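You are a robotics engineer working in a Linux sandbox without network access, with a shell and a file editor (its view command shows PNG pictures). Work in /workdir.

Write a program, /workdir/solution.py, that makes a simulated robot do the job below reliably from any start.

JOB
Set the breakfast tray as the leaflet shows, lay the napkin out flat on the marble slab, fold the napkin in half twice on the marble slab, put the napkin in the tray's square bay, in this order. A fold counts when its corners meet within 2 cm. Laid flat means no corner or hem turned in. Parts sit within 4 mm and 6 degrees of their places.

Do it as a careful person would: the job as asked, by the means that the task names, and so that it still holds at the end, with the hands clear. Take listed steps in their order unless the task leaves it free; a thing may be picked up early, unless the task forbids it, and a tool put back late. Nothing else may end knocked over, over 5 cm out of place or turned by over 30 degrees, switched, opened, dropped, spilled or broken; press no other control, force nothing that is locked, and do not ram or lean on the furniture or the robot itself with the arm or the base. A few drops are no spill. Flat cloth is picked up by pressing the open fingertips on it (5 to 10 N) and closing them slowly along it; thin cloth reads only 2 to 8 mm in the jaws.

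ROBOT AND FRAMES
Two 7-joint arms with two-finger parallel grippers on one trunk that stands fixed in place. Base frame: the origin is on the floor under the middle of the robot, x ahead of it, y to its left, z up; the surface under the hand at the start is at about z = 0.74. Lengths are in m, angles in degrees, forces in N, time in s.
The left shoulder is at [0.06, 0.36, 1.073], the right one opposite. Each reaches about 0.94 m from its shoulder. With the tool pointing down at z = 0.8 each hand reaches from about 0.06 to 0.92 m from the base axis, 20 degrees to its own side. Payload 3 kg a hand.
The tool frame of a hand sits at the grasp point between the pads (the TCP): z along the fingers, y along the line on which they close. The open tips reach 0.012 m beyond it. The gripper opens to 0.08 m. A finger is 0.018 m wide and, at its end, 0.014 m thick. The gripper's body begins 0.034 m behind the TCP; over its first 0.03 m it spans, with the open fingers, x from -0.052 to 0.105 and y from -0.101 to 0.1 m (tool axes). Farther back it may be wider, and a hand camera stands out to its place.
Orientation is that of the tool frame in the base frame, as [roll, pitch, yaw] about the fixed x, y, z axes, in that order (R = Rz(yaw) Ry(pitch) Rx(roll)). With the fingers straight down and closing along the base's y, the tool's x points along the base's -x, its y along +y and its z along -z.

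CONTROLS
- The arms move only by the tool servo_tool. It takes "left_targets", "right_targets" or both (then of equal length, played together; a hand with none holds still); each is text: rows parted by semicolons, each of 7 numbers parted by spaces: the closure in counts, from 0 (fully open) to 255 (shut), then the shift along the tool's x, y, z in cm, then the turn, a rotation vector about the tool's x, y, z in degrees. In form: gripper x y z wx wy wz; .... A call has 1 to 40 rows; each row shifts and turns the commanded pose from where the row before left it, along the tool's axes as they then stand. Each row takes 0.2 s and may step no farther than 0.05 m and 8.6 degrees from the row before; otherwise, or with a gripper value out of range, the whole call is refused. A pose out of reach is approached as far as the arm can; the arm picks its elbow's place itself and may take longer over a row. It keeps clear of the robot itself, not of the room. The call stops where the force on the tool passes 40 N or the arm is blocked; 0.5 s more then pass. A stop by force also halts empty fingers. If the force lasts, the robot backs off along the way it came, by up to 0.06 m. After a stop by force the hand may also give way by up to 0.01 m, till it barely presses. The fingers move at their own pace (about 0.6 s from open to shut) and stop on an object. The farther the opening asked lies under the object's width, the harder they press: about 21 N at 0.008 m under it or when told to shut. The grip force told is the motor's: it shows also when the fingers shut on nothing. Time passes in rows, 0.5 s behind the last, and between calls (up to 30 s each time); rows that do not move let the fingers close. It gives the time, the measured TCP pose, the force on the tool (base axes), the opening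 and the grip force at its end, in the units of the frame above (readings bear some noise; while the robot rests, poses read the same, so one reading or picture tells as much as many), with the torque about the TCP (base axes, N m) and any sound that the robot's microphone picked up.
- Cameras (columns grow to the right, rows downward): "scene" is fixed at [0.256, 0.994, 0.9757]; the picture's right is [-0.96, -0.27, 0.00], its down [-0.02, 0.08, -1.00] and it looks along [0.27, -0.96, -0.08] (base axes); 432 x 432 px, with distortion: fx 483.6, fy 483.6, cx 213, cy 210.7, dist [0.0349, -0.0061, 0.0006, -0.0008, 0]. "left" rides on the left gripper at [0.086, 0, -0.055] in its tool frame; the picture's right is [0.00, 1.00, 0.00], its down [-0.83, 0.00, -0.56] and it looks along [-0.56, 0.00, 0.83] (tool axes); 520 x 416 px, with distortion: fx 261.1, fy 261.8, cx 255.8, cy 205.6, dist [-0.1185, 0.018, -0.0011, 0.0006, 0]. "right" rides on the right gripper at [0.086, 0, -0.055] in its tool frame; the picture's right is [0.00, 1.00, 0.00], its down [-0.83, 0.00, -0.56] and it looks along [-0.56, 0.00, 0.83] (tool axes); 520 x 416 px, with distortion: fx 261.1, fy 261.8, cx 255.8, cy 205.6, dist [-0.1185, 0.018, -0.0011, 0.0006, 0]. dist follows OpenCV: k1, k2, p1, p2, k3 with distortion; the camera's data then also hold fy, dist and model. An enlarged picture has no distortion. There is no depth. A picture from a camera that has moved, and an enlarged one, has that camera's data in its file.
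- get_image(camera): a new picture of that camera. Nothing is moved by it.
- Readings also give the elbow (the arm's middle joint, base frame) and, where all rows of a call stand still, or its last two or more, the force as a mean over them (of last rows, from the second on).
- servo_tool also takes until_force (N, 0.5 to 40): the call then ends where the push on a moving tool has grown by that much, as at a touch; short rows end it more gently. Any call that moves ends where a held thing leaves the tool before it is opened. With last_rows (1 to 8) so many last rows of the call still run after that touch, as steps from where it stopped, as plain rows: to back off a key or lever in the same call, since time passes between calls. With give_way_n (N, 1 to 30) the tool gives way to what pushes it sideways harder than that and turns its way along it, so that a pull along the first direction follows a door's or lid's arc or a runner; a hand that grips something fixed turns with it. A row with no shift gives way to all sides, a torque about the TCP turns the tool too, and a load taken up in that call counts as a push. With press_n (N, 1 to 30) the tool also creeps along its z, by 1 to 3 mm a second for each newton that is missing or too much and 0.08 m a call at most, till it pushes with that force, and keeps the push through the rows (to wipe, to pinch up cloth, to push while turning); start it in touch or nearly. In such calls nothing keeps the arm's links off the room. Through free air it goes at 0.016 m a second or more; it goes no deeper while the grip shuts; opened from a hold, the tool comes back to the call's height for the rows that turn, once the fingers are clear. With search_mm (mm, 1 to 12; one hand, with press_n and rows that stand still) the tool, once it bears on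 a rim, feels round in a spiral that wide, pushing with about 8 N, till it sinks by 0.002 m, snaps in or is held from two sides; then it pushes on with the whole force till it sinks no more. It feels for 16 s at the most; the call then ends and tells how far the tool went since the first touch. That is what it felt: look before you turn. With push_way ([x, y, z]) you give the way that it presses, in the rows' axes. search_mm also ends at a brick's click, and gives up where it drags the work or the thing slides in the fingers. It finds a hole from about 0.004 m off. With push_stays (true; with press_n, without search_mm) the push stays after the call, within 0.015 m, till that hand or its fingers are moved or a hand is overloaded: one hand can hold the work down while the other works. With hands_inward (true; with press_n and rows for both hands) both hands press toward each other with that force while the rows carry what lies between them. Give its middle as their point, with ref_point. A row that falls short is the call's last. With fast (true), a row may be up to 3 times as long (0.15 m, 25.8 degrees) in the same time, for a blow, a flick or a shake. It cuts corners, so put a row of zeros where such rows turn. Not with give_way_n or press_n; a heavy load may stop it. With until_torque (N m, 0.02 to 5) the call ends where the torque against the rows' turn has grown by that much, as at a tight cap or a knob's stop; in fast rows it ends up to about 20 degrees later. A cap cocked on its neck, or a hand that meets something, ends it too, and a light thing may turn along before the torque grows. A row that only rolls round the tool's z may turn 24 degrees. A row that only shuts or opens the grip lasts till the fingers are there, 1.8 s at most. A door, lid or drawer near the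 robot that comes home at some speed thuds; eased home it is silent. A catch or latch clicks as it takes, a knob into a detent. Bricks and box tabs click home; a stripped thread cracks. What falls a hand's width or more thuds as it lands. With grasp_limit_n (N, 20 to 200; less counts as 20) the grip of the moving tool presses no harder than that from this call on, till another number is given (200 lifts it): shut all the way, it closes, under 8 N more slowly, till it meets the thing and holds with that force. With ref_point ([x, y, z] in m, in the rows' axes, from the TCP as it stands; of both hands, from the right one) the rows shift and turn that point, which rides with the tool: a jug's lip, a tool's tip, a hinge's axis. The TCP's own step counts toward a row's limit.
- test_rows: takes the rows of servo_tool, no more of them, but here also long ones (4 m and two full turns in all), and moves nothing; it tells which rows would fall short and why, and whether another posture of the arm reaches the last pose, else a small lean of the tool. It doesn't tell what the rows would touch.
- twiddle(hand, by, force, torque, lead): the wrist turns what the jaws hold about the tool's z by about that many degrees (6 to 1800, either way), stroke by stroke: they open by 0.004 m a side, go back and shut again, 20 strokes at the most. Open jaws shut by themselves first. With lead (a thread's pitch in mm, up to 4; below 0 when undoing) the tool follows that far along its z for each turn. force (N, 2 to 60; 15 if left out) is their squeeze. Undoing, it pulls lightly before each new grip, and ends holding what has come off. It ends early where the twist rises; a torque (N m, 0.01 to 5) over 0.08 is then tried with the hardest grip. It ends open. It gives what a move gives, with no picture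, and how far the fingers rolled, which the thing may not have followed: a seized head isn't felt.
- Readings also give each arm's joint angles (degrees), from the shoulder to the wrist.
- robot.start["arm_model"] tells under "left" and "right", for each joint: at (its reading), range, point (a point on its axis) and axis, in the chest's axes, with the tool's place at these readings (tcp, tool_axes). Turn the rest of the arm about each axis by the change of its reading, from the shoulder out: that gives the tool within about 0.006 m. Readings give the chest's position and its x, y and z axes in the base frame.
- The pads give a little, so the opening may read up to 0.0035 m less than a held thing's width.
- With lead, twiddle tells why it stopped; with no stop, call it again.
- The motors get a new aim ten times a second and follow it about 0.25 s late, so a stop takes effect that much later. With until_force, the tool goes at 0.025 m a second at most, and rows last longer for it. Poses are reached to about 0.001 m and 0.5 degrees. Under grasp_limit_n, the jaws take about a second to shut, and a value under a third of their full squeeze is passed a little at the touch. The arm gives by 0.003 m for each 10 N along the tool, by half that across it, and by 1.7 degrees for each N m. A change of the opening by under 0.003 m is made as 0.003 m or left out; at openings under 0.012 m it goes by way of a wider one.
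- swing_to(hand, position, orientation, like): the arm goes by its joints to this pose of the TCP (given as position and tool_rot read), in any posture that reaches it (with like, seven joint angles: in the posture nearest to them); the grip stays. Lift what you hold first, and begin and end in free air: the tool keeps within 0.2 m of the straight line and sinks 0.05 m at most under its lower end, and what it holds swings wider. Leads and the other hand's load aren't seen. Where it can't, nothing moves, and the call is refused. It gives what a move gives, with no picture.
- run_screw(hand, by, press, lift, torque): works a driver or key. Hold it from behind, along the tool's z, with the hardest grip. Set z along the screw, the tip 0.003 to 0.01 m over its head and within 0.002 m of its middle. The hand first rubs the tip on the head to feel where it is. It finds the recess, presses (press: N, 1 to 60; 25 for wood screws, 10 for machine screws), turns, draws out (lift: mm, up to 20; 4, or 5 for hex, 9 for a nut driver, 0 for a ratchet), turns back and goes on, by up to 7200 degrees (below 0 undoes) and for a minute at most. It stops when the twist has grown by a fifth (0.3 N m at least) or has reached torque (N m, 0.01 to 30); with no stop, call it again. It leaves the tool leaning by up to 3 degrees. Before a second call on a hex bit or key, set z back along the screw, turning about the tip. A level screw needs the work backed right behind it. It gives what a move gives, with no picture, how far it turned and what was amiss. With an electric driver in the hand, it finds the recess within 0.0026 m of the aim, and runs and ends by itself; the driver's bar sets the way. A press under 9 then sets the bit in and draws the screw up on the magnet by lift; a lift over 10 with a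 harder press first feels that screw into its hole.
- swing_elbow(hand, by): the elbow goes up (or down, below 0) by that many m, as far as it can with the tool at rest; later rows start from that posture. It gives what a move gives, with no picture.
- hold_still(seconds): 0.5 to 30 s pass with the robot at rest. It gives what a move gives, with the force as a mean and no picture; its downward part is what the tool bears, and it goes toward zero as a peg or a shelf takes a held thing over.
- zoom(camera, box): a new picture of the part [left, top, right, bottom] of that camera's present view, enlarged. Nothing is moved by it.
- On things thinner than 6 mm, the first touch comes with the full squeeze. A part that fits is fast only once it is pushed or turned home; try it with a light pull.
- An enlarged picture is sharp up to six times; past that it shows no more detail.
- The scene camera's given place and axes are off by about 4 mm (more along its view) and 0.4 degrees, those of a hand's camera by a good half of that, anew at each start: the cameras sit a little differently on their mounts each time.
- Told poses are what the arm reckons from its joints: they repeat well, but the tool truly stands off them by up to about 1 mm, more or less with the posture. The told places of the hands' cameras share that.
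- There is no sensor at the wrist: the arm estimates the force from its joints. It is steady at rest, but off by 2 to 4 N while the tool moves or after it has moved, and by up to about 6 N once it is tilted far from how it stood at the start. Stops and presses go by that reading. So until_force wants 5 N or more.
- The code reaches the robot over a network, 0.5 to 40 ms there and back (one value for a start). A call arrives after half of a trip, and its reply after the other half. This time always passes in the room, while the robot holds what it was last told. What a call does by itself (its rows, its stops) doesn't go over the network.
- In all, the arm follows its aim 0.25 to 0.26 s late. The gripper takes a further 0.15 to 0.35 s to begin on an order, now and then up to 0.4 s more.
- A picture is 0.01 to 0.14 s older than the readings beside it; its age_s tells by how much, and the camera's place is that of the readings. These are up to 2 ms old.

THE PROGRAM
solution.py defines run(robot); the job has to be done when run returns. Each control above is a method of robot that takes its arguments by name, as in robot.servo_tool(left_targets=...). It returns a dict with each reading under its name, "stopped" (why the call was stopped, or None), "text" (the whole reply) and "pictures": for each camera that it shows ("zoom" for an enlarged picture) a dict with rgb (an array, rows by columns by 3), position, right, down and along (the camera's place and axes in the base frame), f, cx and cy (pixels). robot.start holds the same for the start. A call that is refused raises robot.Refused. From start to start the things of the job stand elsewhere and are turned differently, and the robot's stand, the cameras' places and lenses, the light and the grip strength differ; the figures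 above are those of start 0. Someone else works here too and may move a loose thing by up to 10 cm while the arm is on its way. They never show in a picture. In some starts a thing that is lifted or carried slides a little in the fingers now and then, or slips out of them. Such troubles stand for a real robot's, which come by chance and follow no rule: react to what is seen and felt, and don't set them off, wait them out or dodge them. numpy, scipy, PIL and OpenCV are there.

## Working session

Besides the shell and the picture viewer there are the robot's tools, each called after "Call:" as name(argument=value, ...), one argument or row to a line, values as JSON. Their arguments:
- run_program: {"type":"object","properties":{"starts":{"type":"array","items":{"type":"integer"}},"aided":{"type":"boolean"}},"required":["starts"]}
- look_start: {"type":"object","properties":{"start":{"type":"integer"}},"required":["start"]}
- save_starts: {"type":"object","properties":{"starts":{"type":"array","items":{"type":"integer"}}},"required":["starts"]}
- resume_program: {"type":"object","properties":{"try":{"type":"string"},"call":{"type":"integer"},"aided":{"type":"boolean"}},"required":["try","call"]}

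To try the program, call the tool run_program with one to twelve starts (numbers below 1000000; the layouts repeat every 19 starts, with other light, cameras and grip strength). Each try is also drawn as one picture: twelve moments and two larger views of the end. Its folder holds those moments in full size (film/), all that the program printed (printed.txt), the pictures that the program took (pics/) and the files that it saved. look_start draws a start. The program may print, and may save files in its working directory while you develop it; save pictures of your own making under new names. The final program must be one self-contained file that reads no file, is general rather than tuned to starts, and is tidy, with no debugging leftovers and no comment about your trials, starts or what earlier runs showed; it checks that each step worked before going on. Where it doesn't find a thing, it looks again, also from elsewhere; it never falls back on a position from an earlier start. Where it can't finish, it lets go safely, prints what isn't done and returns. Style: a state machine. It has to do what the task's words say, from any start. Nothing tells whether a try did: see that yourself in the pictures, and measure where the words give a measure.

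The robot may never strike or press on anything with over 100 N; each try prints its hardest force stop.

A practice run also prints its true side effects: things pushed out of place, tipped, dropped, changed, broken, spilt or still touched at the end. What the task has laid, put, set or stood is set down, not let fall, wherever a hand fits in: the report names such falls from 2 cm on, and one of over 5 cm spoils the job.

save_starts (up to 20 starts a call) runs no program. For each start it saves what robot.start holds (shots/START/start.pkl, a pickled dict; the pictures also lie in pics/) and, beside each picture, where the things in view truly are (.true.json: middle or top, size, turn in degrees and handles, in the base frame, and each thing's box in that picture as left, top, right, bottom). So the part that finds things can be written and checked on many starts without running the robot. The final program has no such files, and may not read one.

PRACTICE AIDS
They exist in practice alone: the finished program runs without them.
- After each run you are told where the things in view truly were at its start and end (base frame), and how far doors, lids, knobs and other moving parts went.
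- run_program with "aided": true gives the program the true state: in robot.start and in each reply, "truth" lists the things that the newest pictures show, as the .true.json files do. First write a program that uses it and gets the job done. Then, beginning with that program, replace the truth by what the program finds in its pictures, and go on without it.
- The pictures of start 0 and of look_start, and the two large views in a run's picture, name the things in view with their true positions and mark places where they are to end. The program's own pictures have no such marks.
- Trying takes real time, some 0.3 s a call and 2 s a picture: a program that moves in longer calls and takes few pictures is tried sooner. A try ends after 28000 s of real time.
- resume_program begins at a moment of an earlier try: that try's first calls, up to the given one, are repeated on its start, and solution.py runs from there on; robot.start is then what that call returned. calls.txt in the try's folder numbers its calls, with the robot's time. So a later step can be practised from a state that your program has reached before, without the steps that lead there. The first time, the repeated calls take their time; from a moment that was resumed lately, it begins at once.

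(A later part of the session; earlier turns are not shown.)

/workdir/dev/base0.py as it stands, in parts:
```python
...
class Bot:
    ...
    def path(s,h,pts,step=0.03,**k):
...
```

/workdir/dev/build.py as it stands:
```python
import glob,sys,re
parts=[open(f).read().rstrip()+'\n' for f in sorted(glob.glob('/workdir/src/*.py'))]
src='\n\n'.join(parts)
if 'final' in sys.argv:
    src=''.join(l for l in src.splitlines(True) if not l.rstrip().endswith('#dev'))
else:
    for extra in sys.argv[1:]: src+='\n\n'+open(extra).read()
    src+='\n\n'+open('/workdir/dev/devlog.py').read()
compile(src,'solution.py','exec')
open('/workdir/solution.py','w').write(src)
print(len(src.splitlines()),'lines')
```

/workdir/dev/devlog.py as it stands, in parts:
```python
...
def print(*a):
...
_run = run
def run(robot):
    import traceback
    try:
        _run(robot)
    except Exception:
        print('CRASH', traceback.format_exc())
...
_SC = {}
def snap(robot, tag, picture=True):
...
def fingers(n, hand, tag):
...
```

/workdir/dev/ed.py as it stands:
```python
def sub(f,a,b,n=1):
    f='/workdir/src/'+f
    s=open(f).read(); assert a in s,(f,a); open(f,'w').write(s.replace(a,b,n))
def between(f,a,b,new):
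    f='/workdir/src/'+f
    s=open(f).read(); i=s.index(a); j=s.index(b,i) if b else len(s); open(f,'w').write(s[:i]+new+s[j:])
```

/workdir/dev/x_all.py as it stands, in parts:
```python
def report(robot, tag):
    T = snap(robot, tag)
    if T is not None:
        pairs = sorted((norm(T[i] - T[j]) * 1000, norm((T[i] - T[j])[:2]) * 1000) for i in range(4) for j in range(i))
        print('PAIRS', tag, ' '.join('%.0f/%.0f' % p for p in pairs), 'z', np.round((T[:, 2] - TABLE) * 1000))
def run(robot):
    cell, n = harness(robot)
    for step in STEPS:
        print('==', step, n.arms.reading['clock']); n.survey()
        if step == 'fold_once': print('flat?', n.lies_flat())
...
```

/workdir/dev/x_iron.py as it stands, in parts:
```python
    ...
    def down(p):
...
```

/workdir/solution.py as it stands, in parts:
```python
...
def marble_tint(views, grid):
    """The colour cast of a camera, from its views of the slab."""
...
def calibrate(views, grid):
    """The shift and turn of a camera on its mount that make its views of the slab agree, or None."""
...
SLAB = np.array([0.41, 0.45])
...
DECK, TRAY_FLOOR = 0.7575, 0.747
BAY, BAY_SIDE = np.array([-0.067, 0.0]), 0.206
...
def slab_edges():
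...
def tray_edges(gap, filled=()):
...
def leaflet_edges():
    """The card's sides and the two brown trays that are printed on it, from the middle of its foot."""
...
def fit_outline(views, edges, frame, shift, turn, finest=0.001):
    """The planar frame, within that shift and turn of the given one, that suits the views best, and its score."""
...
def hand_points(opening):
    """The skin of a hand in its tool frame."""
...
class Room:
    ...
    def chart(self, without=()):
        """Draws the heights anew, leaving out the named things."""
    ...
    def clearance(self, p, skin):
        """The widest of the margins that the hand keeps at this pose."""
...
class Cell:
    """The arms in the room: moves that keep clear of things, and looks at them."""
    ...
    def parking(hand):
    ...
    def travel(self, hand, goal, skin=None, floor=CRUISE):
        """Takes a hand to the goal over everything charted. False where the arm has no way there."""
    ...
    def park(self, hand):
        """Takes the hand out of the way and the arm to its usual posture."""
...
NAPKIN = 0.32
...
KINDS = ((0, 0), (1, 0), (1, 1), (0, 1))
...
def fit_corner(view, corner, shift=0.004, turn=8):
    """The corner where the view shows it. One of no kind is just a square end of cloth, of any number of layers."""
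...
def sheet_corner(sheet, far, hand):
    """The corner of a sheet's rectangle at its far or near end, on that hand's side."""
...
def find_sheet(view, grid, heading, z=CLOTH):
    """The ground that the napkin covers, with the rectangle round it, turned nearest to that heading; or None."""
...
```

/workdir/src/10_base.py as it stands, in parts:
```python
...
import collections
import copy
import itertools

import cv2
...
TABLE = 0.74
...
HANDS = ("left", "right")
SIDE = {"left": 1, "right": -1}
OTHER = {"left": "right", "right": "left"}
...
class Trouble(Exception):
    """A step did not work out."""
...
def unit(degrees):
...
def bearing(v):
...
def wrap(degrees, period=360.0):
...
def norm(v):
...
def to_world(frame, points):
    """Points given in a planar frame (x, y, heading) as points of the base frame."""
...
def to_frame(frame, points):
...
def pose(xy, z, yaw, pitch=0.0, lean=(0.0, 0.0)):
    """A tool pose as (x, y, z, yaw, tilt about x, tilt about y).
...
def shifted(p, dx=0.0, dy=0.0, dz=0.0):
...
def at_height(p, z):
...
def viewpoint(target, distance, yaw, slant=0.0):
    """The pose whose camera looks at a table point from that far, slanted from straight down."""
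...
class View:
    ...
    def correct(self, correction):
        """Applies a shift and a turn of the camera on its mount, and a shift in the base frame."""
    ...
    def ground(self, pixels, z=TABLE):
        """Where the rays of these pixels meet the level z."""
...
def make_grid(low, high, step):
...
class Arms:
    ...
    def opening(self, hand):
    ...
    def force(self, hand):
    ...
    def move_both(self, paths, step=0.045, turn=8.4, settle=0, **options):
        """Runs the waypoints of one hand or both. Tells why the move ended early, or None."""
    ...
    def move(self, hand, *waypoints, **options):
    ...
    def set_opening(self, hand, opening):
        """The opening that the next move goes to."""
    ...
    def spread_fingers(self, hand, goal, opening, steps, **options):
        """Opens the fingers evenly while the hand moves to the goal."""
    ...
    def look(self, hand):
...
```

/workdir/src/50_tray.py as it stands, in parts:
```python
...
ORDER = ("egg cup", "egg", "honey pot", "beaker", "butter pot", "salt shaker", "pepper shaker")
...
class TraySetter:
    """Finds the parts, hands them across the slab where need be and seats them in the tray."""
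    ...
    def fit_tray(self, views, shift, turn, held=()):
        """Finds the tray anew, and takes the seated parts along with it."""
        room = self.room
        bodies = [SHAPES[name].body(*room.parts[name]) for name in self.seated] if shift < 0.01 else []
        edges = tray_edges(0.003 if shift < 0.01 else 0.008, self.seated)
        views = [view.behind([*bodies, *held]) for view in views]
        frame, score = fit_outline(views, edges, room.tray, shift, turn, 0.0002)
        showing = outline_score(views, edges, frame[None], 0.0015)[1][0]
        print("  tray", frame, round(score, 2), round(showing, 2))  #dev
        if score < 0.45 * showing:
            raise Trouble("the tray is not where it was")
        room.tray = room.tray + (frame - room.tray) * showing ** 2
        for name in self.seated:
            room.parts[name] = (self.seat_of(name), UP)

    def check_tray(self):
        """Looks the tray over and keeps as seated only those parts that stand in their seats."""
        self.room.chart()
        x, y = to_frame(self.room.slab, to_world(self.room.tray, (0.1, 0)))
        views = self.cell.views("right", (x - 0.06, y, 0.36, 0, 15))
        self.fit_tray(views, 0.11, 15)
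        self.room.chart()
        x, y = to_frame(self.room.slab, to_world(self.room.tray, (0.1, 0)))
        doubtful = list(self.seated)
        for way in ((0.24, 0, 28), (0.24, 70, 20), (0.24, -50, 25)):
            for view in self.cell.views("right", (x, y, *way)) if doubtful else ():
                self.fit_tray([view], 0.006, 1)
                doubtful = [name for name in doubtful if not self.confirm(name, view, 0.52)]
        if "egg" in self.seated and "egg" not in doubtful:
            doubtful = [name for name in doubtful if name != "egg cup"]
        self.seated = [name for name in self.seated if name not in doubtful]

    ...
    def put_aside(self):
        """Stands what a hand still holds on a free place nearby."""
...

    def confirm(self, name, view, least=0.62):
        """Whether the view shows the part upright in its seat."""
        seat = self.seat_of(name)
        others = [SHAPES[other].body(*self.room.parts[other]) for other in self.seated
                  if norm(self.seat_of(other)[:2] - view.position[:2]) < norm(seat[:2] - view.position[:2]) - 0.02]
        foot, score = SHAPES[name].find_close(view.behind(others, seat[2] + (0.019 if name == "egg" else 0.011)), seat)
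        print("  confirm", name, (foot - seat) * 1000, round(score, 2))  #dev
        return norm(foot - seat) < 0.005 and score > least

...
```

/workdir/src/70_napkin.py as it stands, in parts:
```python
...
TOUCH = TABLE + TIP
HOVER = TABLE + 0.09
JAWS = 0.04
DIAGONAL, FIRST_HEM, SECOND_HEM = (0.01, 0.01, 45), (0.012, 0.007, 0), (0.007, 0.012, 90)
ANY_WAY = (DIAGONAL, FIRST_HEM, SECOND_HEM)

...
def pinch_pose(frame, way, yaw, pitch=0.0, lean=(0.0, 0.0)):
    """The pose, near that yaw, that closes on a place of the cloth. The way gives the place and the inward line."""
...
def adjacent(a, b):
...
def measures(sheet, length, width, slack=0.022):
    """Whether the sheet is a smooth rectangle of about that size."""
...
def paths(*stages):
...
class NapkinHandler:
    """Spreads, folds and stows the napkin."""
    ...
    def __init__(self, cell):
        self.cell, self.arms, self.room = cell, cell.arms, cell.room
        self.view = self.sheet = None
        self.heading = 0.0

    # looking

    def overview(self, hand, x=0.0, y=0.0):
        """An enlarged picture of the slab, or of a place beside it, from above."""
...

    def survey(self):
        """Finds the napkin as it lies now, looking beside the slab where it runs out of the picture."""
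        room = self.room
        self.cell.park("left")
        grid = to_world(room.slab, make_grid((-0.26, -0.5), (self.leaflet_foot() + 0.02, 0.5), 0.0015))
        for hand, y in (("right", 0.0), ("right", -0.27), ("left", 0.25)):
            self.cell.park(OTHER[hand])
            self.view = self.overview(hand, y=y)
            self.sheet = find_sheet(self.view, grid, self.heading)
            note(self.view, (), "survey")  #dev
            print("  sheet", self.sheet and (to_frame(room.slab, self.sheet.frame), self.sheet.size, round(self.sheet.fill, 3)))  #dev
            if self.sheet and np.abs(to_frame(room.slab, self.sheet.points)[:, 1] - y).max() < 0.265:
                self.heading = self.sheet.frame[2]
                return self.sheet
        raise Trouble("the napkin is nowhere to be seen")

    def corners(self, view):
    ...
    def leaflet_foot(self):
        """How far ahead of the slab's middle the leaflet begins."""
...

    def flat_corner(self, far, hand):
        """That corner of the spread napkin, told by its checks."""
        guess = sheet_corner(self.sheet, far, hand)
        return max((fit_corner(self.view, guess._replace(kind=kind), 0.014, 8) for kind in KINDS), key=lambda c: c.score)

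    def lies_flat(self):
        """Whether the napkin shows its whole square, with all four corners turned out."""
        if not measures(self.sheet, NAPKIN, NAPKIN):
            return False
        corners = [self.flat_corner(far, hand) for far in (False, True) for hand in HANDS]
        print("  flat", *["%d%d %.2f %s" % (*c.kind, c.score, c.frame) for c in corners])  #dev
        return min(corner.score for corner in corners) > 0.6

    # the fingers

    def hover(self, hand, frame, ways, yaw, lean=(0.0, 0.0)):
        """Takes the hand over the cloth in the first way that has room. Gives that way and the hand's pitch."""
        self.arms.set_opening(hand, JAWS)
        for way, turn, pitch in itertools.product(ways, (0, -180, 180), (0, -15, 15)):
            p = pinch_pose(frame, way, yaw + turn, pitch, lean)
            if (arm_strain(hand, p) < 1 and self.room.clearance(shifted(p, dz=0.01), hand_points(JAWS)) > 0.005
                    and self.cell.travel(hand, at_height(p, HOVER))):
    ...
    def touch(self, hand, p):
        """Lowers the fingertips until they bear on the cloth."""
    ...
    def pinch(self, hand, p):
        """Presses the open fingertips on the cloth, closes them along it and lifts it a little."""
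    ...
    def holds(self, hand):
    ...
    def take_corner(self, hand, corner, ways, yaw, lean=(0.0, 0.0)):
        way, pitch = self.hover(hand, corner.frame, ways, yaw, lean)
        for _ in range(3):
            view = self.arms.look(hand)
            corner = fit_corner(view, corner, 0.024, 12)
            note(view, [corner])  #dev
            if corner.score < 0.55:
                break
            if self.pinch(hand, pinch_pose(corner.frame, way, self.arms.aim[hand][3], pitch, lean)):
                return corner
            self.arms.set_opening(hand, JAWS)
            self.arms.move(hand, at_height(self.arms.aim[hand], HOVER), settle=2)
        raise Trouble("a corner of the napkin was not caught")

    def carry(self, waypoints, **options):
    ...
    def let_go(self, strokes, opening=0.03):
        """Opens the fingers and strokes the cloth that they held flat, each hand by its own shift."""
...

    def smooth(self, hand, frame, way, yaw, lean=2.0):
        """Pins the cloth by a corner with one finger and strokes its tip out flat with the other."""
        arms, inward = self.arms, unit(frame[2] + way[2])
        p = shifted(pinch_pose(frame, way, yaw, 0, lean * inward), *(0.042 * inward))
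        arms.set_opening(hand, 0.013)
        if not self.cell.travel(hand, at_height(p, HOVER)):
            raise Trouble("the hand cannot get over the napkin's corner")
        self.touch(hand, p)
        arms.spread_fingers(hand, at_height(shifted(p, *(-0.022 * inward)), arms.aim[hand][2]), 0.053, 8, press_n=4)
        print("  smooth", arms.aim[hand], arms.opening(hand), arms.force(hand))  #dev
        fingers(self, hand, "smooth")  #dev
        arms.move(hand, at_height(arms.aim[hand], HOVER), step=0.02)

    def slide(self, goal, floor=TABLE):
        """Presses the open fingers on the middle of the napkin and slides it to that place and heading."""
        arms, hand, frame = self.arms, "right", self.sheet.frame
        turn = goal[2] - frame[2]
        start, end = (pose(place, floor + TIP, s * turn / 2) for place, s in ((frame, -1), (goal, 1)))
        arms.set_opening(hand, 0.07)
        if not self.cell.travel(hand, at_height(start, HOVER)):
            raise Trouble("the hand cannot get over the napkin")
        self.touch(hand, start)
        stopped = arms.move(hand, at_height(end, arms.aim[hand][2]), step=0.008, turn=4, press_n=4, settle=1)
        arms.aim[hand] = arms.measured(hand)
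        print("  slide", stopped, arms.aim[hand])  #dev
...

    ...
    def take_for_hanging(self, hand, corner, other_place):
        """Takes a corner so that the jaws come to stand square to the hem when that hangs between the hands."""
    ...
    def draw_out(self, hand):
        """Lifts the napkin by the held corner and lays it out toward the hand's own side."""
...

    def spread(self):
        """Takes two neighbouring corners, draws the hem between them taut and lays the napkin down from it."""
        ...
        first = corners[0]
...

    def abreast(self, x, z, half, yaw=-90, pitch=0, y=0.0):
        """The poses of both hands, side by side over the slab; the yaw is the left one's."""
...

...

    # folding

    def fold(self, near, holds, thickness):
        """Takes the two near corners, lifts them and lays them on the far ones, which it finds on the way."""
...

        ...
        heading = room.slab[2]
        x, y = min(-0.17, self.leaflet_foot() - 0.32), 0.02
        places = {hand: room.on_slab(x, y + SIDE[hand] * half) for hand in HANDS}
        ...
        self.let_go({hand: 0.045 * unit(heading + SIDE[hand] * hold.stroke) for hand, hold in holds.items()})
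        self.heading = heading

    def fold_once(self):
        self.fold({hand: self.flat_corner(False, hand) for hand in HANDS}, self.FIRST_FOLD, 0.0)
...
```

```bash
cd /workdir && python3 - <<'E'
import sys; sys.path.insert(0,'dev')
from ed import *
sub('10_base.py','import copy\n','import copy\nimport enum\n')
between('50_tray.py','    def check_tray(self):','        doubtful = list','''    def find_tray(self):
        """Finds the tray from above, and from aside where that does not show it."""
        views = []
        x, y = to_frame(self.room.slab, self.room.tray[:2])
        for way in ((0.36, 0, 15), (0.4, -40, 25)):
            self.room.chart()
            views += self.cell.views("right", (x + 0.04, y, *way))
            with contextlib.suppress(Trouble):
                return self.fit_tray(views, 0.11, 15)
        raise Trouble("the tray is nowhere to be seen")

    def check_tray(self):
        """Looks the tray over and keeps as seated only those parts that stand in their seats."""
        self.find_tray()
        self.room.chart()
        x, y = to_frame(self.room.slab, to_world(self.room.tray, (0.1, 0)))
''')
sub('10_base.py','import copy\n','import contextlib\nimport copy\n')
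sub('50_tray.py','if score < 0.45 * showing:','if score < 0.45 * showing or not views:')
f='70_napkin.py'
sub(f,'''        self.heading = 0.0

''','''        self.heading = 0.0
        self.folds, self.layered = 0, False

''')
between(f,'    def flat_corner(self','    # the fingers','''    def open_corner(self, far, hand):
        """That corner of the napkin's rectangle, told by its checks."""
        guess = sheet_corner(self.sheet, far, hand)
        return max((fit_corner(self.view, guess._replace(kind=kind), 0.014, 8) for kind in KINDS), key=lambda c: c.score)

    def on_slab(self):
        return np.all(np.abs(to_frame(self.room.slab, self.sheet.points)) < SLAB / 2 + 0.015)

    def faces(self, heading, slack=12):
        return abs(wrap(self.heading - heading)) < slack

    def lies_flat(self):
        """Whether the napkin shows its whole square on the slab, with all four corners turned out."""
        if not (measures(self.sheet, NAPKIN, NAPKIN) and self.on_slab() and self.faces(self.room.slab[2], 15)):
            return False
        corners = [self.open_corner(far, hand) for far in (False, True) for hand in HANDS]
        print("  flat", *["%d%d %.2f %s" % (*c.kind, c.score, c.frame) for c in corners])  #dev
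        return min(corner.score for corner in corners) > 0.75

    def lies_folded(self, times):
        """Whether the napkin lies as that many folds should leave it."""
        return self.folds == times and measures(self.sheet, NAPKIN / 2, NAPKIN / times)

    def points_ahead(self):
        """Whether the once folded napkin lies ready for its second fold."""
        x, y = to_frame(self.room.slab, self.sheet.frame[:2])
        return self.faces(self.room.slab[2] + 90) and -0.055 < x < 0.0 and abs(y - WORK_LINE) < 0.04

    def off_bay(self):
        """Where the napkin's middle lies from the middle of the tray's bay."""
        return to_frame(self.room.tray, self.sheet.frame[:2]) - BAY

    def lined_up(self):
        x, y = self.off_bay()
        return self.faces(self.room.tray[2] + 90) and abs(x) < 0.015 and y < 0.27

    def in_bay(self):
        reach = np.abs(to_frame(self.room.tray, self.sheet.points) - BAY).max(-1)
        print("  bay", self.off_bay(), np.percentile(reach, [99, 99.8, 100]))  #dev
        return np.percentile(reach, 99.8) < BAY_SIDE / 2

''')
sub(f,'JAWS = 0.04\n','JAWS = 0.04\nWORK_LINE = 0.02\n')
between(f,'    def smooth(self','    def slide(self','''    def smooth(self, hand, frame, way, yaw):
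        """Pins the cloth near a corner with one finger, and strokes the tip out flat with the other."""
        arms, inward = self.arms, unit(frame[2] + way[2])
        stroke = 0.05 if way[2] == 45 else 0.042
        for pitch in (0, -8, -16):
            end = shifted(pinch_pose(frame, way, yaw, pitch, 1.4 * inward), *(0.017 * inward))
            if self.room.clearance(shifted(end, dz=0.007), hand_points(0.013 + stroke)):
                break
        else:
            raise Trouble("there is no room to smooth the napkin's corner")
        start = shifted(end, *((stroke / 2 + 0.002) * inward))
        arms.set_opening(hand, 0.013)
        if not self.cell.travel(hand, at_height(start, HOVER)):
            raise Trouble(f"the {hand} hand cannot get over the napkin's corner")
        self.touch(hand, start)
        arms.spread_fingers(hand, at_height(end, arms.aim[hand][2]), 0.013 + stroke, 9, press_n=4)
        print("  smooth", pitch, arms.aim[hand], arms.opening(hand), arms.force(hand))  #dev
        arms.move(hand, at_height(arms.aim[hand], HOVER), step=0.02)

''')
between(f,'    def spread(self):','    def abreast','''    def drop_corner(self, hand):
        """Draws the napkin out by what the hand holds of it, and lays that down."""
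        self.draw_out(hand)
        self.arms.move(hand, at_height(self.arms.aim[hand], TOUCH + 0.008), step=0.01)
        self.let_go({hand: (0, 0.03 * SIDE[hand])})

    def shake_out(self):
        """Takes the napkin anywhere and draws it out, for a corner to show."""
        points, hand = self.sheet.points, "right"
        place = points[norm(points - self.room.on_slab(-0.05, -0.1)).argmin()]
        inward = bearing(points.mean(0) - place)
        way, pitch = self.hover(hand, np.append(place, inward), [(0.02, 0, 0)], 0)
        if not self.pinch(hand, pinch_pose(np.append(place, inward), way, self.arms.aim[hand][3], pitch)):
            raise Trouble("the napkin was not caught")
        self.drop_corner(hand)

    def spread(self):
        """Takes two neighbouring corners, stretches the hem between them and lays the napkin down from it."""
        arms, room = self.arms, self.room
        corners = [self.open_corner(True, "left")] if self.folds else self.corners(self.view)
        self.folds, self.heading = 0, room.slab[2]
        if not corners or corners[0].score < 0.6:
            return self.shake_out()
        first = corners[0]
        second = next((c for c in corners if c.score > 0.8 and adjacent(c, first)
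                       and norm((c.frame - first.frame)[:2]) > 0.17), None)
        if second and not self.layered:
            left, right = sorted((first, second), key=lambda c: -c.frame[1])
            self.take_for_hanging("right", right, left.frame)
            self.take_for_hanging("left", left, right.frame)
        else:
            hand = "left" if first.frame[1] > room.slab[1] - 0.03 else "right"
            self.cell.park(OTHER[hand])
            self.take_corner(hand, first, ANY_WAY, -90 * SIDE[hand], -12 * self.layered * unit(first.frame[2] + 45))
            self.draw_out(hand)
            corners = self.corners(self.overview(OTHER[hand]))
            second = next((c for c in corners if c.score > 0.7 and adjacent(c, first)), None)
            if not second:
                raise Trouble("no second corner of the napkin shows")
            self.take_for_hanging(OTHER[hand], second, arms.aim[hand])
        self.lay_down()

''')
between(f,'    def abreast','    # folding','''    def abreast(self, x, z, yaw=-90, pitch=0, half=0.141):
        """The poses of both hands, side by side over the slab; the yaw is the left one's."""
        return {hand: pose(self.room.on_slab(x, WORK_LINE + SIDE[hand] * half), TABLE + z, SIDE[hand] * yaw, pitch)
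                for hand in HANDS}

    def lay_down(self):
        """Hangs the napkin between the hands, then draws it over the table's edge and along the slab."""
        raised = {hand: at_height(self.arms.aim[hand], TABLE + 0.14) for hand in HANDS}
        self.carry(paths(raised, self.abreast(-0.1, 0.38, half=0.11), self.abreast(-0.1, 0.38)), step=0.03, settle=2)
        snap(self.arms.robot, "taut")  #dev
        end = min(0.115, self.leaflet_foot() - 0.04)
        self.carry(paths(self.abreast(-0.24, 0.35), self.abreast(-0.24, 0.25), self.abreast(-0.05, 0.07, -45),
                         self.abreast(end - 0.04, 0.035, 0)), step=0.025)
        self.carry(paths(self.abreast(end, 0.017, 0)), step=0.01, settle=1)
        snap(self.arms.robot, "laid")  #dev
        self.let_go({hand: (0, 0.04 * SIDE[hand]) for hand in HANDS})

    def smooth_spread(self):
        """Smooths the two corners by which the napkin was held, and any other that does not lie well."""
        for hand in ("right", "left"):
            self.cell.park(OTHER[hand])
            for far in (True, False):
                corner = self.open_corner(far, hand)
                if far or corner.score < 0.88:
                    sideways = 0 if abs(wrap(corner.frame[2] - self.heading, 180)) > 45 else 90
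                    self.smooth(hand, corner.frame, (0.011, 0.011, sideways), 0)

''')
sub(f,'x, y = min(-0.17, self.leaflet_foot() - 0.32), 0.02','x, y = min(-0.17, self.leaflet_foot() - 0.32), WORK_LINE')
between(f,'        self.heading = heading\n\n    def fold_once',None,'''        self.heading, self.folds, self.layered = heading, self.folds + 1, True

    def fold_once(self):
        self.folds = 0
        self.fold({hand: self.open_corner(False, hand) for hand in HANDS}, self.FIRST_FOLD, 0.0)

    def smooth_fold(self):
        """Smooths the corners that the last fold has brought together."""
        for hand in ("right", "left")[self.folds - 1:]:
            self.cell.park(OTHER[hand])
            corner = fit_corner(self.view, sheet_corner(self.sheet, True, hand), 0.008, 6)
            self.smooth(hand, corner.frame, DIAGONAL, -45 * SIDE[hand])

    def turn_strip(self):
        """Turns the once folded napkin so that it points ahead, with its hems on the left."""
        place = self.room.on_slab(min(-0.025, self.leaflet_foot() - 0.168), WORK_LINE)
        self.slide(np.append(place, self.room.slab[2] + 90))

    def fold_twice(self):
        sheet = self.sheet._replace(frame=self.sheet.frame - (0, 0, 90), size=self.sheet.size[::-1])
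        near = {hand: fit_corner(self.view, sheet_corner(sheet, False, hand), 0.008, 6) for hand in HANDS}
        self.fold(near, self.SECOND_FOLD, 0.004)

    # putting it away

    def line_up(self):
        """Slides the folded napkin up to the tray's bay, with its last fold toward it."""
        tray = self.room.tray
        self.slide(np.append(to_world(tray, BAY + (0, 0.24)), tray[2] + 90))

    def stow(self):
        """Takes the napkin by its last fold and draws it over the rim into the bay."""
        arms, tray, sheet, hand = self.arms, self.room.tray, self.sheet, "right"
        inset = 0.012
        inset = (0.012, 0.0, 0.004, 0.02)[VARIANT % 4]; print("  inset", inset)  #dev
        p = pinch_pose(sheet.frame, (inset - sheet.size[0] / 2, 0, 0), tray[2])
        arms.set_opening(hand, JAWS)
        if not (self.cell.travel(hand, at_height(p, HOVER)) and self.pinch(hand, p)):
            raise Trouble("the folded napkin was not caught")
        fingers(self, hand, "held")  #dev
        report(arms.robot, "pinched")  #dev
        way = ((min(0.13, self.off_bay()[1] - 0.08), TABLE + 0.06), (-0.02, TABLE + 0.06), (-0.062, DECK + 0.016))
        self.carry({hand: [pose(to_world(tray, BAY + (0, y)), z, tray[2]) for y, z in way]}, step=0.012, settle=2)
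        self.let_go({hand: 0.015 * unit(tray[2] - 90)})

    def centre_in_bay(self):
        tray = self.room.tray
        self.slide(np.append(to_world(tray, BAY), tray[2] + 90), TRAY_FLOOR)

    def free_hands(self):
        """Lays down on the slab what the hands still hold of the napkin, and takes them off it."""
        arms = self.arms
        holding = [hand for hand in HANDS if self.holds(hand)]
        for hand in sorted(HANDS, key=self.holds):
            if holding and hand == holding[-1]:
                self.folds = 0
                self.drop_corner(hand)
            else:
                arms.set_opening(hand, JAWS)
                arms.move(hand, arms.aim[hand], settle=3)
                arms.move(hand, at_height(arms.aim[hand], max(arms.aim[hand][2], HOVER + 0.03)), step=0.02)
                self.cell.park(hand)
''')
sub(f,'''        turn = goal[2] - frame[2]
''','''        turn = 1.04 * (goal[2] - frame[2])
''')
sub(f,'''            if self.pinch(hand, pinch_pose(corner.frame, way, self.arms.aim[hand][3], pitch, lean)):
                return corner
''','''            if self.pinch(hand, pinch_pose(corner.frame, way, self.arms.aim[hand][3], pitch, lean)):
                return corner
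            inward = unit(corner.frame[2] + way[2])
            lean = lean - inward * (inward @ lean)
''')
E
cat > src/90_job.py <<'E'
# ---------------------------------------------------------------- the job

class State(enum.Enum):
    LOOK_ROUND = "finding the slab, the tray and the leaflet"
    CALIBRATE = "calibrating the hand cameras"
    FIND_PARTS = "finding the parts"
    SET_PART = "seating a part"
    FREE_PART = "putting a held part aside"
    CHECK_TRAY = "checking the tray"
    READ_NAPKIN = "looking at the napkin"
    SPREAD = "laying the napkin flat"
    SMOOTH = "smoothing the napkin's corners"
    FOLD_ONCE = "making the first fold"
    TURN_STRIP = "turning the napkin"
    FOLD_TWICE = "making the second fold"
    LINE_UP = "bringing the napkin to the tray"
    STOW = "putting the napkin in the bay"
    CENTRE = "centring the napkin in the bay"
    FREE_NAPKIN = "letting go of the napkin"
    LAST_CHECK = "checking the finished tray"
    DONE = "done"


class Job:
    """The state machine. The step of each state gives the next state, or raises Trouble."""

    OUTLOOKS = ((0.56, -0.1), (0.5, -0.22), (0.62, 0.0))
    CALIBRATION_VIEWS = (((-0.05, 0.4, 20, 8), (-0.05, 0.3, 100, 25), (-0.08, 0.36, 170, 10), (-0.02, 0.27, 60, 15)),
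                         ((0.04, 0.3, 0, 15), (-0.12, 0.28, 140, 15), (0.0, 0.34, -30, 20)))

    def __init__(self, robot):
        self.cell = Cell(robot)
        self.arms, self.room = self.cell.arms, self.cell.room
        self.setter, self.napkin = TraySetter(self.cell), NapkinHandler(self.cell)
        self.visits, self.tries = collections.Counter(), collections.Counter()
        self.outlook, self.smoothed, self.stowed = [], False, False
        # For each state: its step, the state that follows a trouble, and how often it may be entered.
        self.states = {
            State.LOOK_ROUND: (self.look_round, State.LOOK_ROUND, len(self.OUTLOOKS)),
            State.CALIBRATE: (self.calibrate_cameras, State.CALIBRATE, 2),
            State.FIND_PARTS: (self.find_parts, State.FIND_PARTS, 16),
            State.SET_PART: (self.set_part, State.FREE_PART, 30),
            State.FREE_PART: (self.free_part, State.FREE_PART, 14),
            State.CHECK_TRAY: (self.check_tray, State.CHECK_TRAY, 18),
            State.READ_NAPKIN: (self.read_napkin, State.FREE_NAPKIN, 70),
            State.SPREAD: (self.spread, State.FREE_NAPKIN, 12),
            State.SMOOTH: (self.smooth, State.FREE_NAPKIN, 20),
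            State.FOLD_ONCE: (self.fold_once, State.FREE_NAPKIN, 7),
            State.TURN_STRIP: (self.turn_strip, State.FREE_NAPKIN, 10),
            State.FOLD_TWICE: (self.fold_twice, State.FREE_NAPKIN, 6),
            State.LINE_UP: (self.line_up, State.FREE_NAPKIN, 8),
            State.STOW: (self.stow, State.FREE_NAPKIN, 6),
            State.CENTRE: (self.centre, State.FREE_NAPKIN, 5),
            State.FREE_NAPKIN: (self.free_napkin, State.FREE_NAPKIN, 16),
            State.LAST_CHECK: (self.last_check, State.LAST_CHECK, 3),
        }

    def run(self):
        state = State.LOOK_ROUND
        while state is not State.DONE:
            step, after_trouble, most = self.states[state]
            self.visits[state] += 1
            if self.visits[state] > most:
                return self.give_up(state)
            print("==", state.name, self.arms.reading["clock"])  #dev
            try:
                before = state  #dev
                state = step()
                watch(self, before)  #dev
            except (Trouble, self.arms.robot.Refused) as trouble:
                print(f"Trouble while {state.value}: {trouble}.")
                state = after_trouble
        print("The tray is set, and the napkin lies folded in its bay.")

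    def give_up(self, state):
        """Sets down what is held, takes the hands clear and says what is not done."""
        for free in (self.setter.free_hands, self.napkin.free_hands, self.clear_hands) if self.room.relief else ():
            with contextlib.suppress(Trouble, self.arms.robot.Refused):
                free()
        undone = [f"seat the {name}" for name in ORDER if name not in self.setter.seated]
        if not self.stowed:
            undone += ["lay the napkin flat and fold it once", "fold it a second time", "put it in the bay"][self.napkin.folds:]
        print(f"Gave up {state.value}. Not done: {', '.join(undone) or 'the last check'}.")

    def clear_hands(self):
        for hand in HANDS:
            self.cell.park(hand)

    # the room

    def look_round(self):
        arms, room = self.arms, self.room
        arms.move_both({hand: [at_height(arms.aim[hand], 1.08), Cell.parking(hand)] for hand in HANDS})
        arms.move("right", viewpoint(self.OUTLOOKS[self.visits[State.LOOK_ROUND] - 1], 0.5, 0, 16), settle=2)
        views = self.outlook
        views.append(arms.look("right"))
        room.slab, slab_score = fit_outline(views, slab_edges(), np.array([0.57, 0.0, 0.0]), 0.2, 6)
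        room.tray, tray_score = fit_outline(views, tray_edges(0.015), np.append(room.on_slab(0, -0.35), 0), 0.12, 30)
        arms.move("right", viewpoint(room.on_slab(0.02, 0), 0.45, 10, 30), settle=2)
        views.append(arms.look("right"))
        room.leaflet, leaflet_score = fit_outline(views, leaflet_edges(), np.append(room.on_slab(0.16, 0), 0), 0.14, 15)
        print("slab", room.slab, slab_score, room.tray, tray_score, room.leaflet, leaflet_score)  #dev
        _SC["S"] = room.slab  #dev
        if min(slab_score, tray_score, leaflet_score) < 0.2:
            raise Trouble("they do not all show")
        room.chart()
        return State.CALIBRATE

    def calibrate_camera(self, hand):
        """Finds how that camera sits on its mount, and its colour cast. Gives the views that were taken for it."""
        grid, views = to_world(self.room.slab * [1, 1, 0], make_grid((-0.2, -0.22), (0.12, 0.22), 0.001)), []
        for spots in self.CALIBRATION_VIEWS:
            views += self.cell.views(hand, *[(x, 0, far, -SIDE[hand] * yaw, slant) for x, far, yaw, slant in spots])
            correction = calibrate(views, grid) if views else None
            if correction is not None:
                self.arms.correction[hand], self.arms.white[hand] = correction, marble_tint(views, grid[::4, ::4])
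                print("calib", hand, len(views), correction, self.arms.white[hand])  #dev
                return views
        raise Trouble(f"the {hand} camera's views of the slab do not agree")

    def calibrate_cameras(self):
        room, views = self.room, self.outlook
        above = self.calibrate_camera("right")[0]
        for view in views:
            view.correct(self.arms.correction["right"])
        room.slab = fit_outline(views, slab_edges(), room.slab, 0.012, 1)[0]
        room.tray = fit_outline(views, tray_edges(0.008), room.tray, 0.012, 2)[0]
        room.leaflet = fit_outline(views, leaflet_edges(), room.leaflet, 0.012, 2)[0]
        sheet = find_sheet(above, self.napkin.ground(), 0)
        if sheet:
            room.napkin = sheet.points
        room.chart()
        self.calibrate_camera("left")
        return State.FIND_PARTS

    # the tray

    def find_parts(self):
        self.setter.survey()
        return State.SET_PART

    def set_part(self):
        name = next((name for name in ORDER if name not in self.setter.seated), None)
        if name is None:
            return State.CHECK_TRAY
        self.tries[name] += 1
        print(name)  #dev
        if self.tries[name] > 2 and not self.stowed: self.setter.check_tray = lambda: 0; print("SKIP", name); return self.turn_to_napkin()  #dev
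        self.setter.set_part(name)
        return State.SET_PART

    def free_part(self):
        self.setter.free_hands()
        return State.CHECK_TRAY

    def check_tray(self):
        self.setter.check_tray()
        return self.turn_to_napkin() if len(self.setter.seated) == len(ORDER) else State.FIND_PARTS

    # the napkin

    def turn_to_napkin(self):
        self.room.napkin = np.zeros((0, 2))
        self.room.chart()
        return State.READ_NAPKIN

    def read_napkin(self):
        """Sees how the napkin lies, which tells whether the last step worked and what comes next."""
        napkin = self.napkin
        sheet = napkin.survey()
        if not self.smoothed and (napkin.lies_folded(1) or napkin.lies_folded(2) or measures(sheet, NAPKIN, NAPKIN)):
            return State.SMOOTH
        if napkin.lies_folded(2):
            if napkin.in_bay():
                return State.LAST_CHECK
            if norm(napkin.off_bay()) < 0.05:
                return State.CENTRE
            return State.STOW if napkin.lined_up() else State.LINE_UP
        if napkin.lies_folded(1):
            return State.FOLD_TWICE if napkin.points_ahead() else State.TURN_STRIP
        return State.FOLD_ONCE if napkin.lies_flat() else State.SPREAD

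    def spread(self):
        self.smoothed = False
        self.napkin.spread()
        return State.READ_NAPKIN

    def smooth(self):
        self.smoothed = True
        if self.napkin.folds:
            self.napkin.smooth_fold()
        else:
            self.napkin.smooth_spread()
        return State.READ_NAPKIN

    def fold_once(self):
        self.napkin.fold_once()
        self.smoothed = False
        return State.READ_NAPKIN

    def turn_strip(self):
        self.napkin.turn_strip()
        return State.READ_NAPKIN

    def fold_twice(self):
        self.napkin.fold_twice()
        self.smoothed = False
        return State.READ_NAPKIN

    def line_up(self):
        self.setter.find_tray()
        self.room.chart()
        self.napkin.line_up()
        return State.READ_NAPKIN

    def stow(self):
        self.napkin.stow()
        return State.READ_NAPKIN

    def centre(self):
        self.napkin.centre_in_bay()
        return State.READ_NAPKIN

    def free_napkin(self):
        self.napkin.free_hands()
        return State.READ_NAPKIN

    def last_check(self):
        self.stowed = True
        self.setter.check_tray()
        if len(self.setter.seated) < len(ORDER):
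            return State.DONE  #dev
            return State.FIND_PARTS
        self.clear_hands()
        return State.DONE


def run(robot):
    Job(robot).run()
E
python3 - <<'E'
import sys; sys.path.insert(0,'/workdir/dev')
from ed import *
sub('50_tray.py','    def confirm(self','''    def free_hands(self):
        if self.held and self.holds(*self.held[:2]):
            self.put_aside()
        self.held = None

    def confirm(self''')
f='70_napkin.py'
sub(f,'''        self.cell.park("left")
        grid = to_world(room.slab, make_grid((-0.26, -0.5), (self.leaflet_foot() + 0.02, 0.5), 0.0015))
        for hand, y in (("right", 0.0), ("right", -0.27), ("left", 0.25)):
''','''        for hand, y in (("right", 0.0), ("right", -0.27), ("left", 0.25)):
''')
sub(f,'find_sheet(self.view, grid, self.heading)','find_sheet(self.view, self.ground(), self.heading)')
sub(f,'    def survey(self):','''    def ground(self):
        """The part of the table on which the napkin may lie."""
        return to_world(self.room.slab, make_grid((-0.26, -0.5), (self.leaflet_foot() + 0.03, 0.34), 0.0015))

    def survey(self):''')
s=open('/workdir/dev/devlog.py').read()
s=s.replace("    try:\n        _run(robot)","    global VARIANT\n    VARIANT = VARIANTS(robot) if 'VARIANTS' in globals() else int(abs(robot.start['pictures']['scene']['position'][0]) * 1e4) if 'scene' in robot.start.get('pictures', {}) else 0\n    try:\n        _run(robot)")
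s+='''def report(robot, tag):
    T = snap(robot, tag)
    if T is not None:
        pairs = sorted((norm(T[i] - T[j]) * 1000, norm((T[i] - T[j])[:2]) * 1000) for i in range(4) for j in range(i))
        print('PAIRS', tag, ' '.join('%.0f/%.0f' % p for p in pairs), 'z', np.round((T[:, 2] - TABLE) * 1000))
def watch(job, state):
    if state.name in 'SPREAD SMOOTH FOLD_ONCE TURN_STRIP FOLD_TWICE LINE_UP STOW CENTRE FREE_NAPKIN'.split():
        report(job.arms.robot, state.name + str(job.napkin.folds))
'''
open('/workdir/dev/devlog.py','w').write(s)
E
grep -h "^slab" runs/01[3-6]_*/log.txt | awk '{print}' | cut -c1-200 | head -14; python3 dev/build.py; python3 -m pyflakes solution.py 2>&1 | head
```

```text
slab [ 0.4944 -0.0584  0.3606] 0.25073691563142514 [ 0.4906 -0.4055  0.3005] 0.526299644741741 [ 0.6447 -0.0518 -3.3322] 0.4536075377117854
slab [ 0.4944 -0.0577  0.3005] 0.2542453887833689 [ 0.4902 -0.4049  0.3606] 0.5408359338689229 [ 0.6447 -0.0514 -3.6328] 0.4566828237856857
slab [ 0.6412 -0.0604  0.3005] 0.38737020053647886 [ 0.6334 -0.4024  0.    ] 0.5014623471704084 [ 0.8163 -0.0551 -4.5944] 0.49208191794950884
slab [ 0.5451 -0.0577  0.    ] 0.31074829388656533 [ 0.538  -0.404   0.3005] 0.5128397059601926 [ 0.7167 -0.0489  0.    ] 0.45670943687612775
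slab [0.5468 0.0888 0.3005] 0.3673906589693249 [ 0.5413 -0.2584  0.3005] 0.6016014993752712 [ 0.6927  0.0952 -1.4449] 0.5665732166640856
slab [ 0.6447 -0.062   0.    ] 0.4090551401100724 [ 0.6367 -0.4055  0.    ] 0.5365360478877456 [ 0.8147 -0.0407 -0.0096] 0.512334125116129
slab [ 0.6393 -0.0107  0.3005] 0.3500288948796982 [ 0.634  -0.3578  0.6011] 0.5086399260263481 [ 0.8322  0.049  -0.0697] 0.4874960694292315
slab [ 0.4944 -0.0577  0.3005] 0.2542453887833689 [ 0.4902 -0.4049  0.3606] 0.5408359338689229 [ 0.644  -0.0523 -3.2601] 0.4535437293505625
slab [ 0.5451 -0.0648  0.    ] 0.36908600591297386 [ 0.5363 -0.408   0.    ] 0.5314208646099031 [0.7175 0.0196 5.0152] 0.5139342097637637
2051 lines
python3.13: No module named pyflakes
```

```bash
cd /workdir && python3 - <<'E'
import sys; sys.path.insert(0,'/workdir/dev')
from ed import *
sub('90_job.py','if min(slab_score, tray_score, leaflet_score) < 0.2:','if slab_score < 0.15 or min(tray_score, leaflet_score) < 0.28:')
f='70_napkin.py'
sub(f,'''                self.heading = self.sheet.frame[2]
''','''                self.heading = self.sheet.frame[2]
                if measures(self.sheet, NAPKIN, NAPKIN):
                    self.folds, self.layered = 0, False
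''')
sub(f,'''        self.folds = 0
        self.fold({hand''','''        self.fold({hand''')
E
python3 dev/build.py; cat > dev/lint.py <<'E'
import ast,builtins,sys
t=ast.parse(open('/workdir/solution.py').read())
names=set(dir(builtins))
for n in ast.walk(t):
    if isinstance(n,(ast.FunctionDef,ast.ClassDef)): names.add(n.name)
    elif isinstance(n,ast.Name) and not isinstance(n.ctx,ast.Load): names.add(n.id)
    elif isinstance(n,ast.arg): names.add(n.arg)
    elif isinstance(n,ast.alias): names.add((n.asname or n.name).split('.')[0])
    elif isinstance(n,ast.ExceptHandler) and n.name: names.add(n.name)
print('undefined',{n.id for n in ast.walk(t) if isinstance(n,ast.Name) and n.id not in names})
defs={n.name for n in ast.walk(t) if isinstance(n,ast.FunctionDef)}|{x.id for n in t.body if isinstance(n,ast.Assign) for x in ast.walk(n) if isinstance(x,ast.Name) and isinstance(x.ctx,ast.Store)}
used={n.attr for n in ast.walk(t) if isinstance(n,ast.Attribute)}|{n.id for n in ast.walk(t) if isinstance(n,ast.Name) and isinstance(n.ctx,ast.Load)}
print('unused',defs-used)
stored={n.attr for n in ast.walk(t) if isinstance(n,ast.Attribute) and not isinstance(n.ctx,ast.Load)}|names
print('attrs',{n.attr for n in ast.walk(t) if isinstance(n,ast.Attribute) and ast.unparse(n.value).split('.')[-1] in('self','arms','room','cell','napkin','setter','State') and n.attr not in stored})
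E
python3 dev/lint.py
```

```text
2052 lines
undefined {'VARIANTS'}
unused {'__init__', 'top_corner', '_N'}
attrs set()
```

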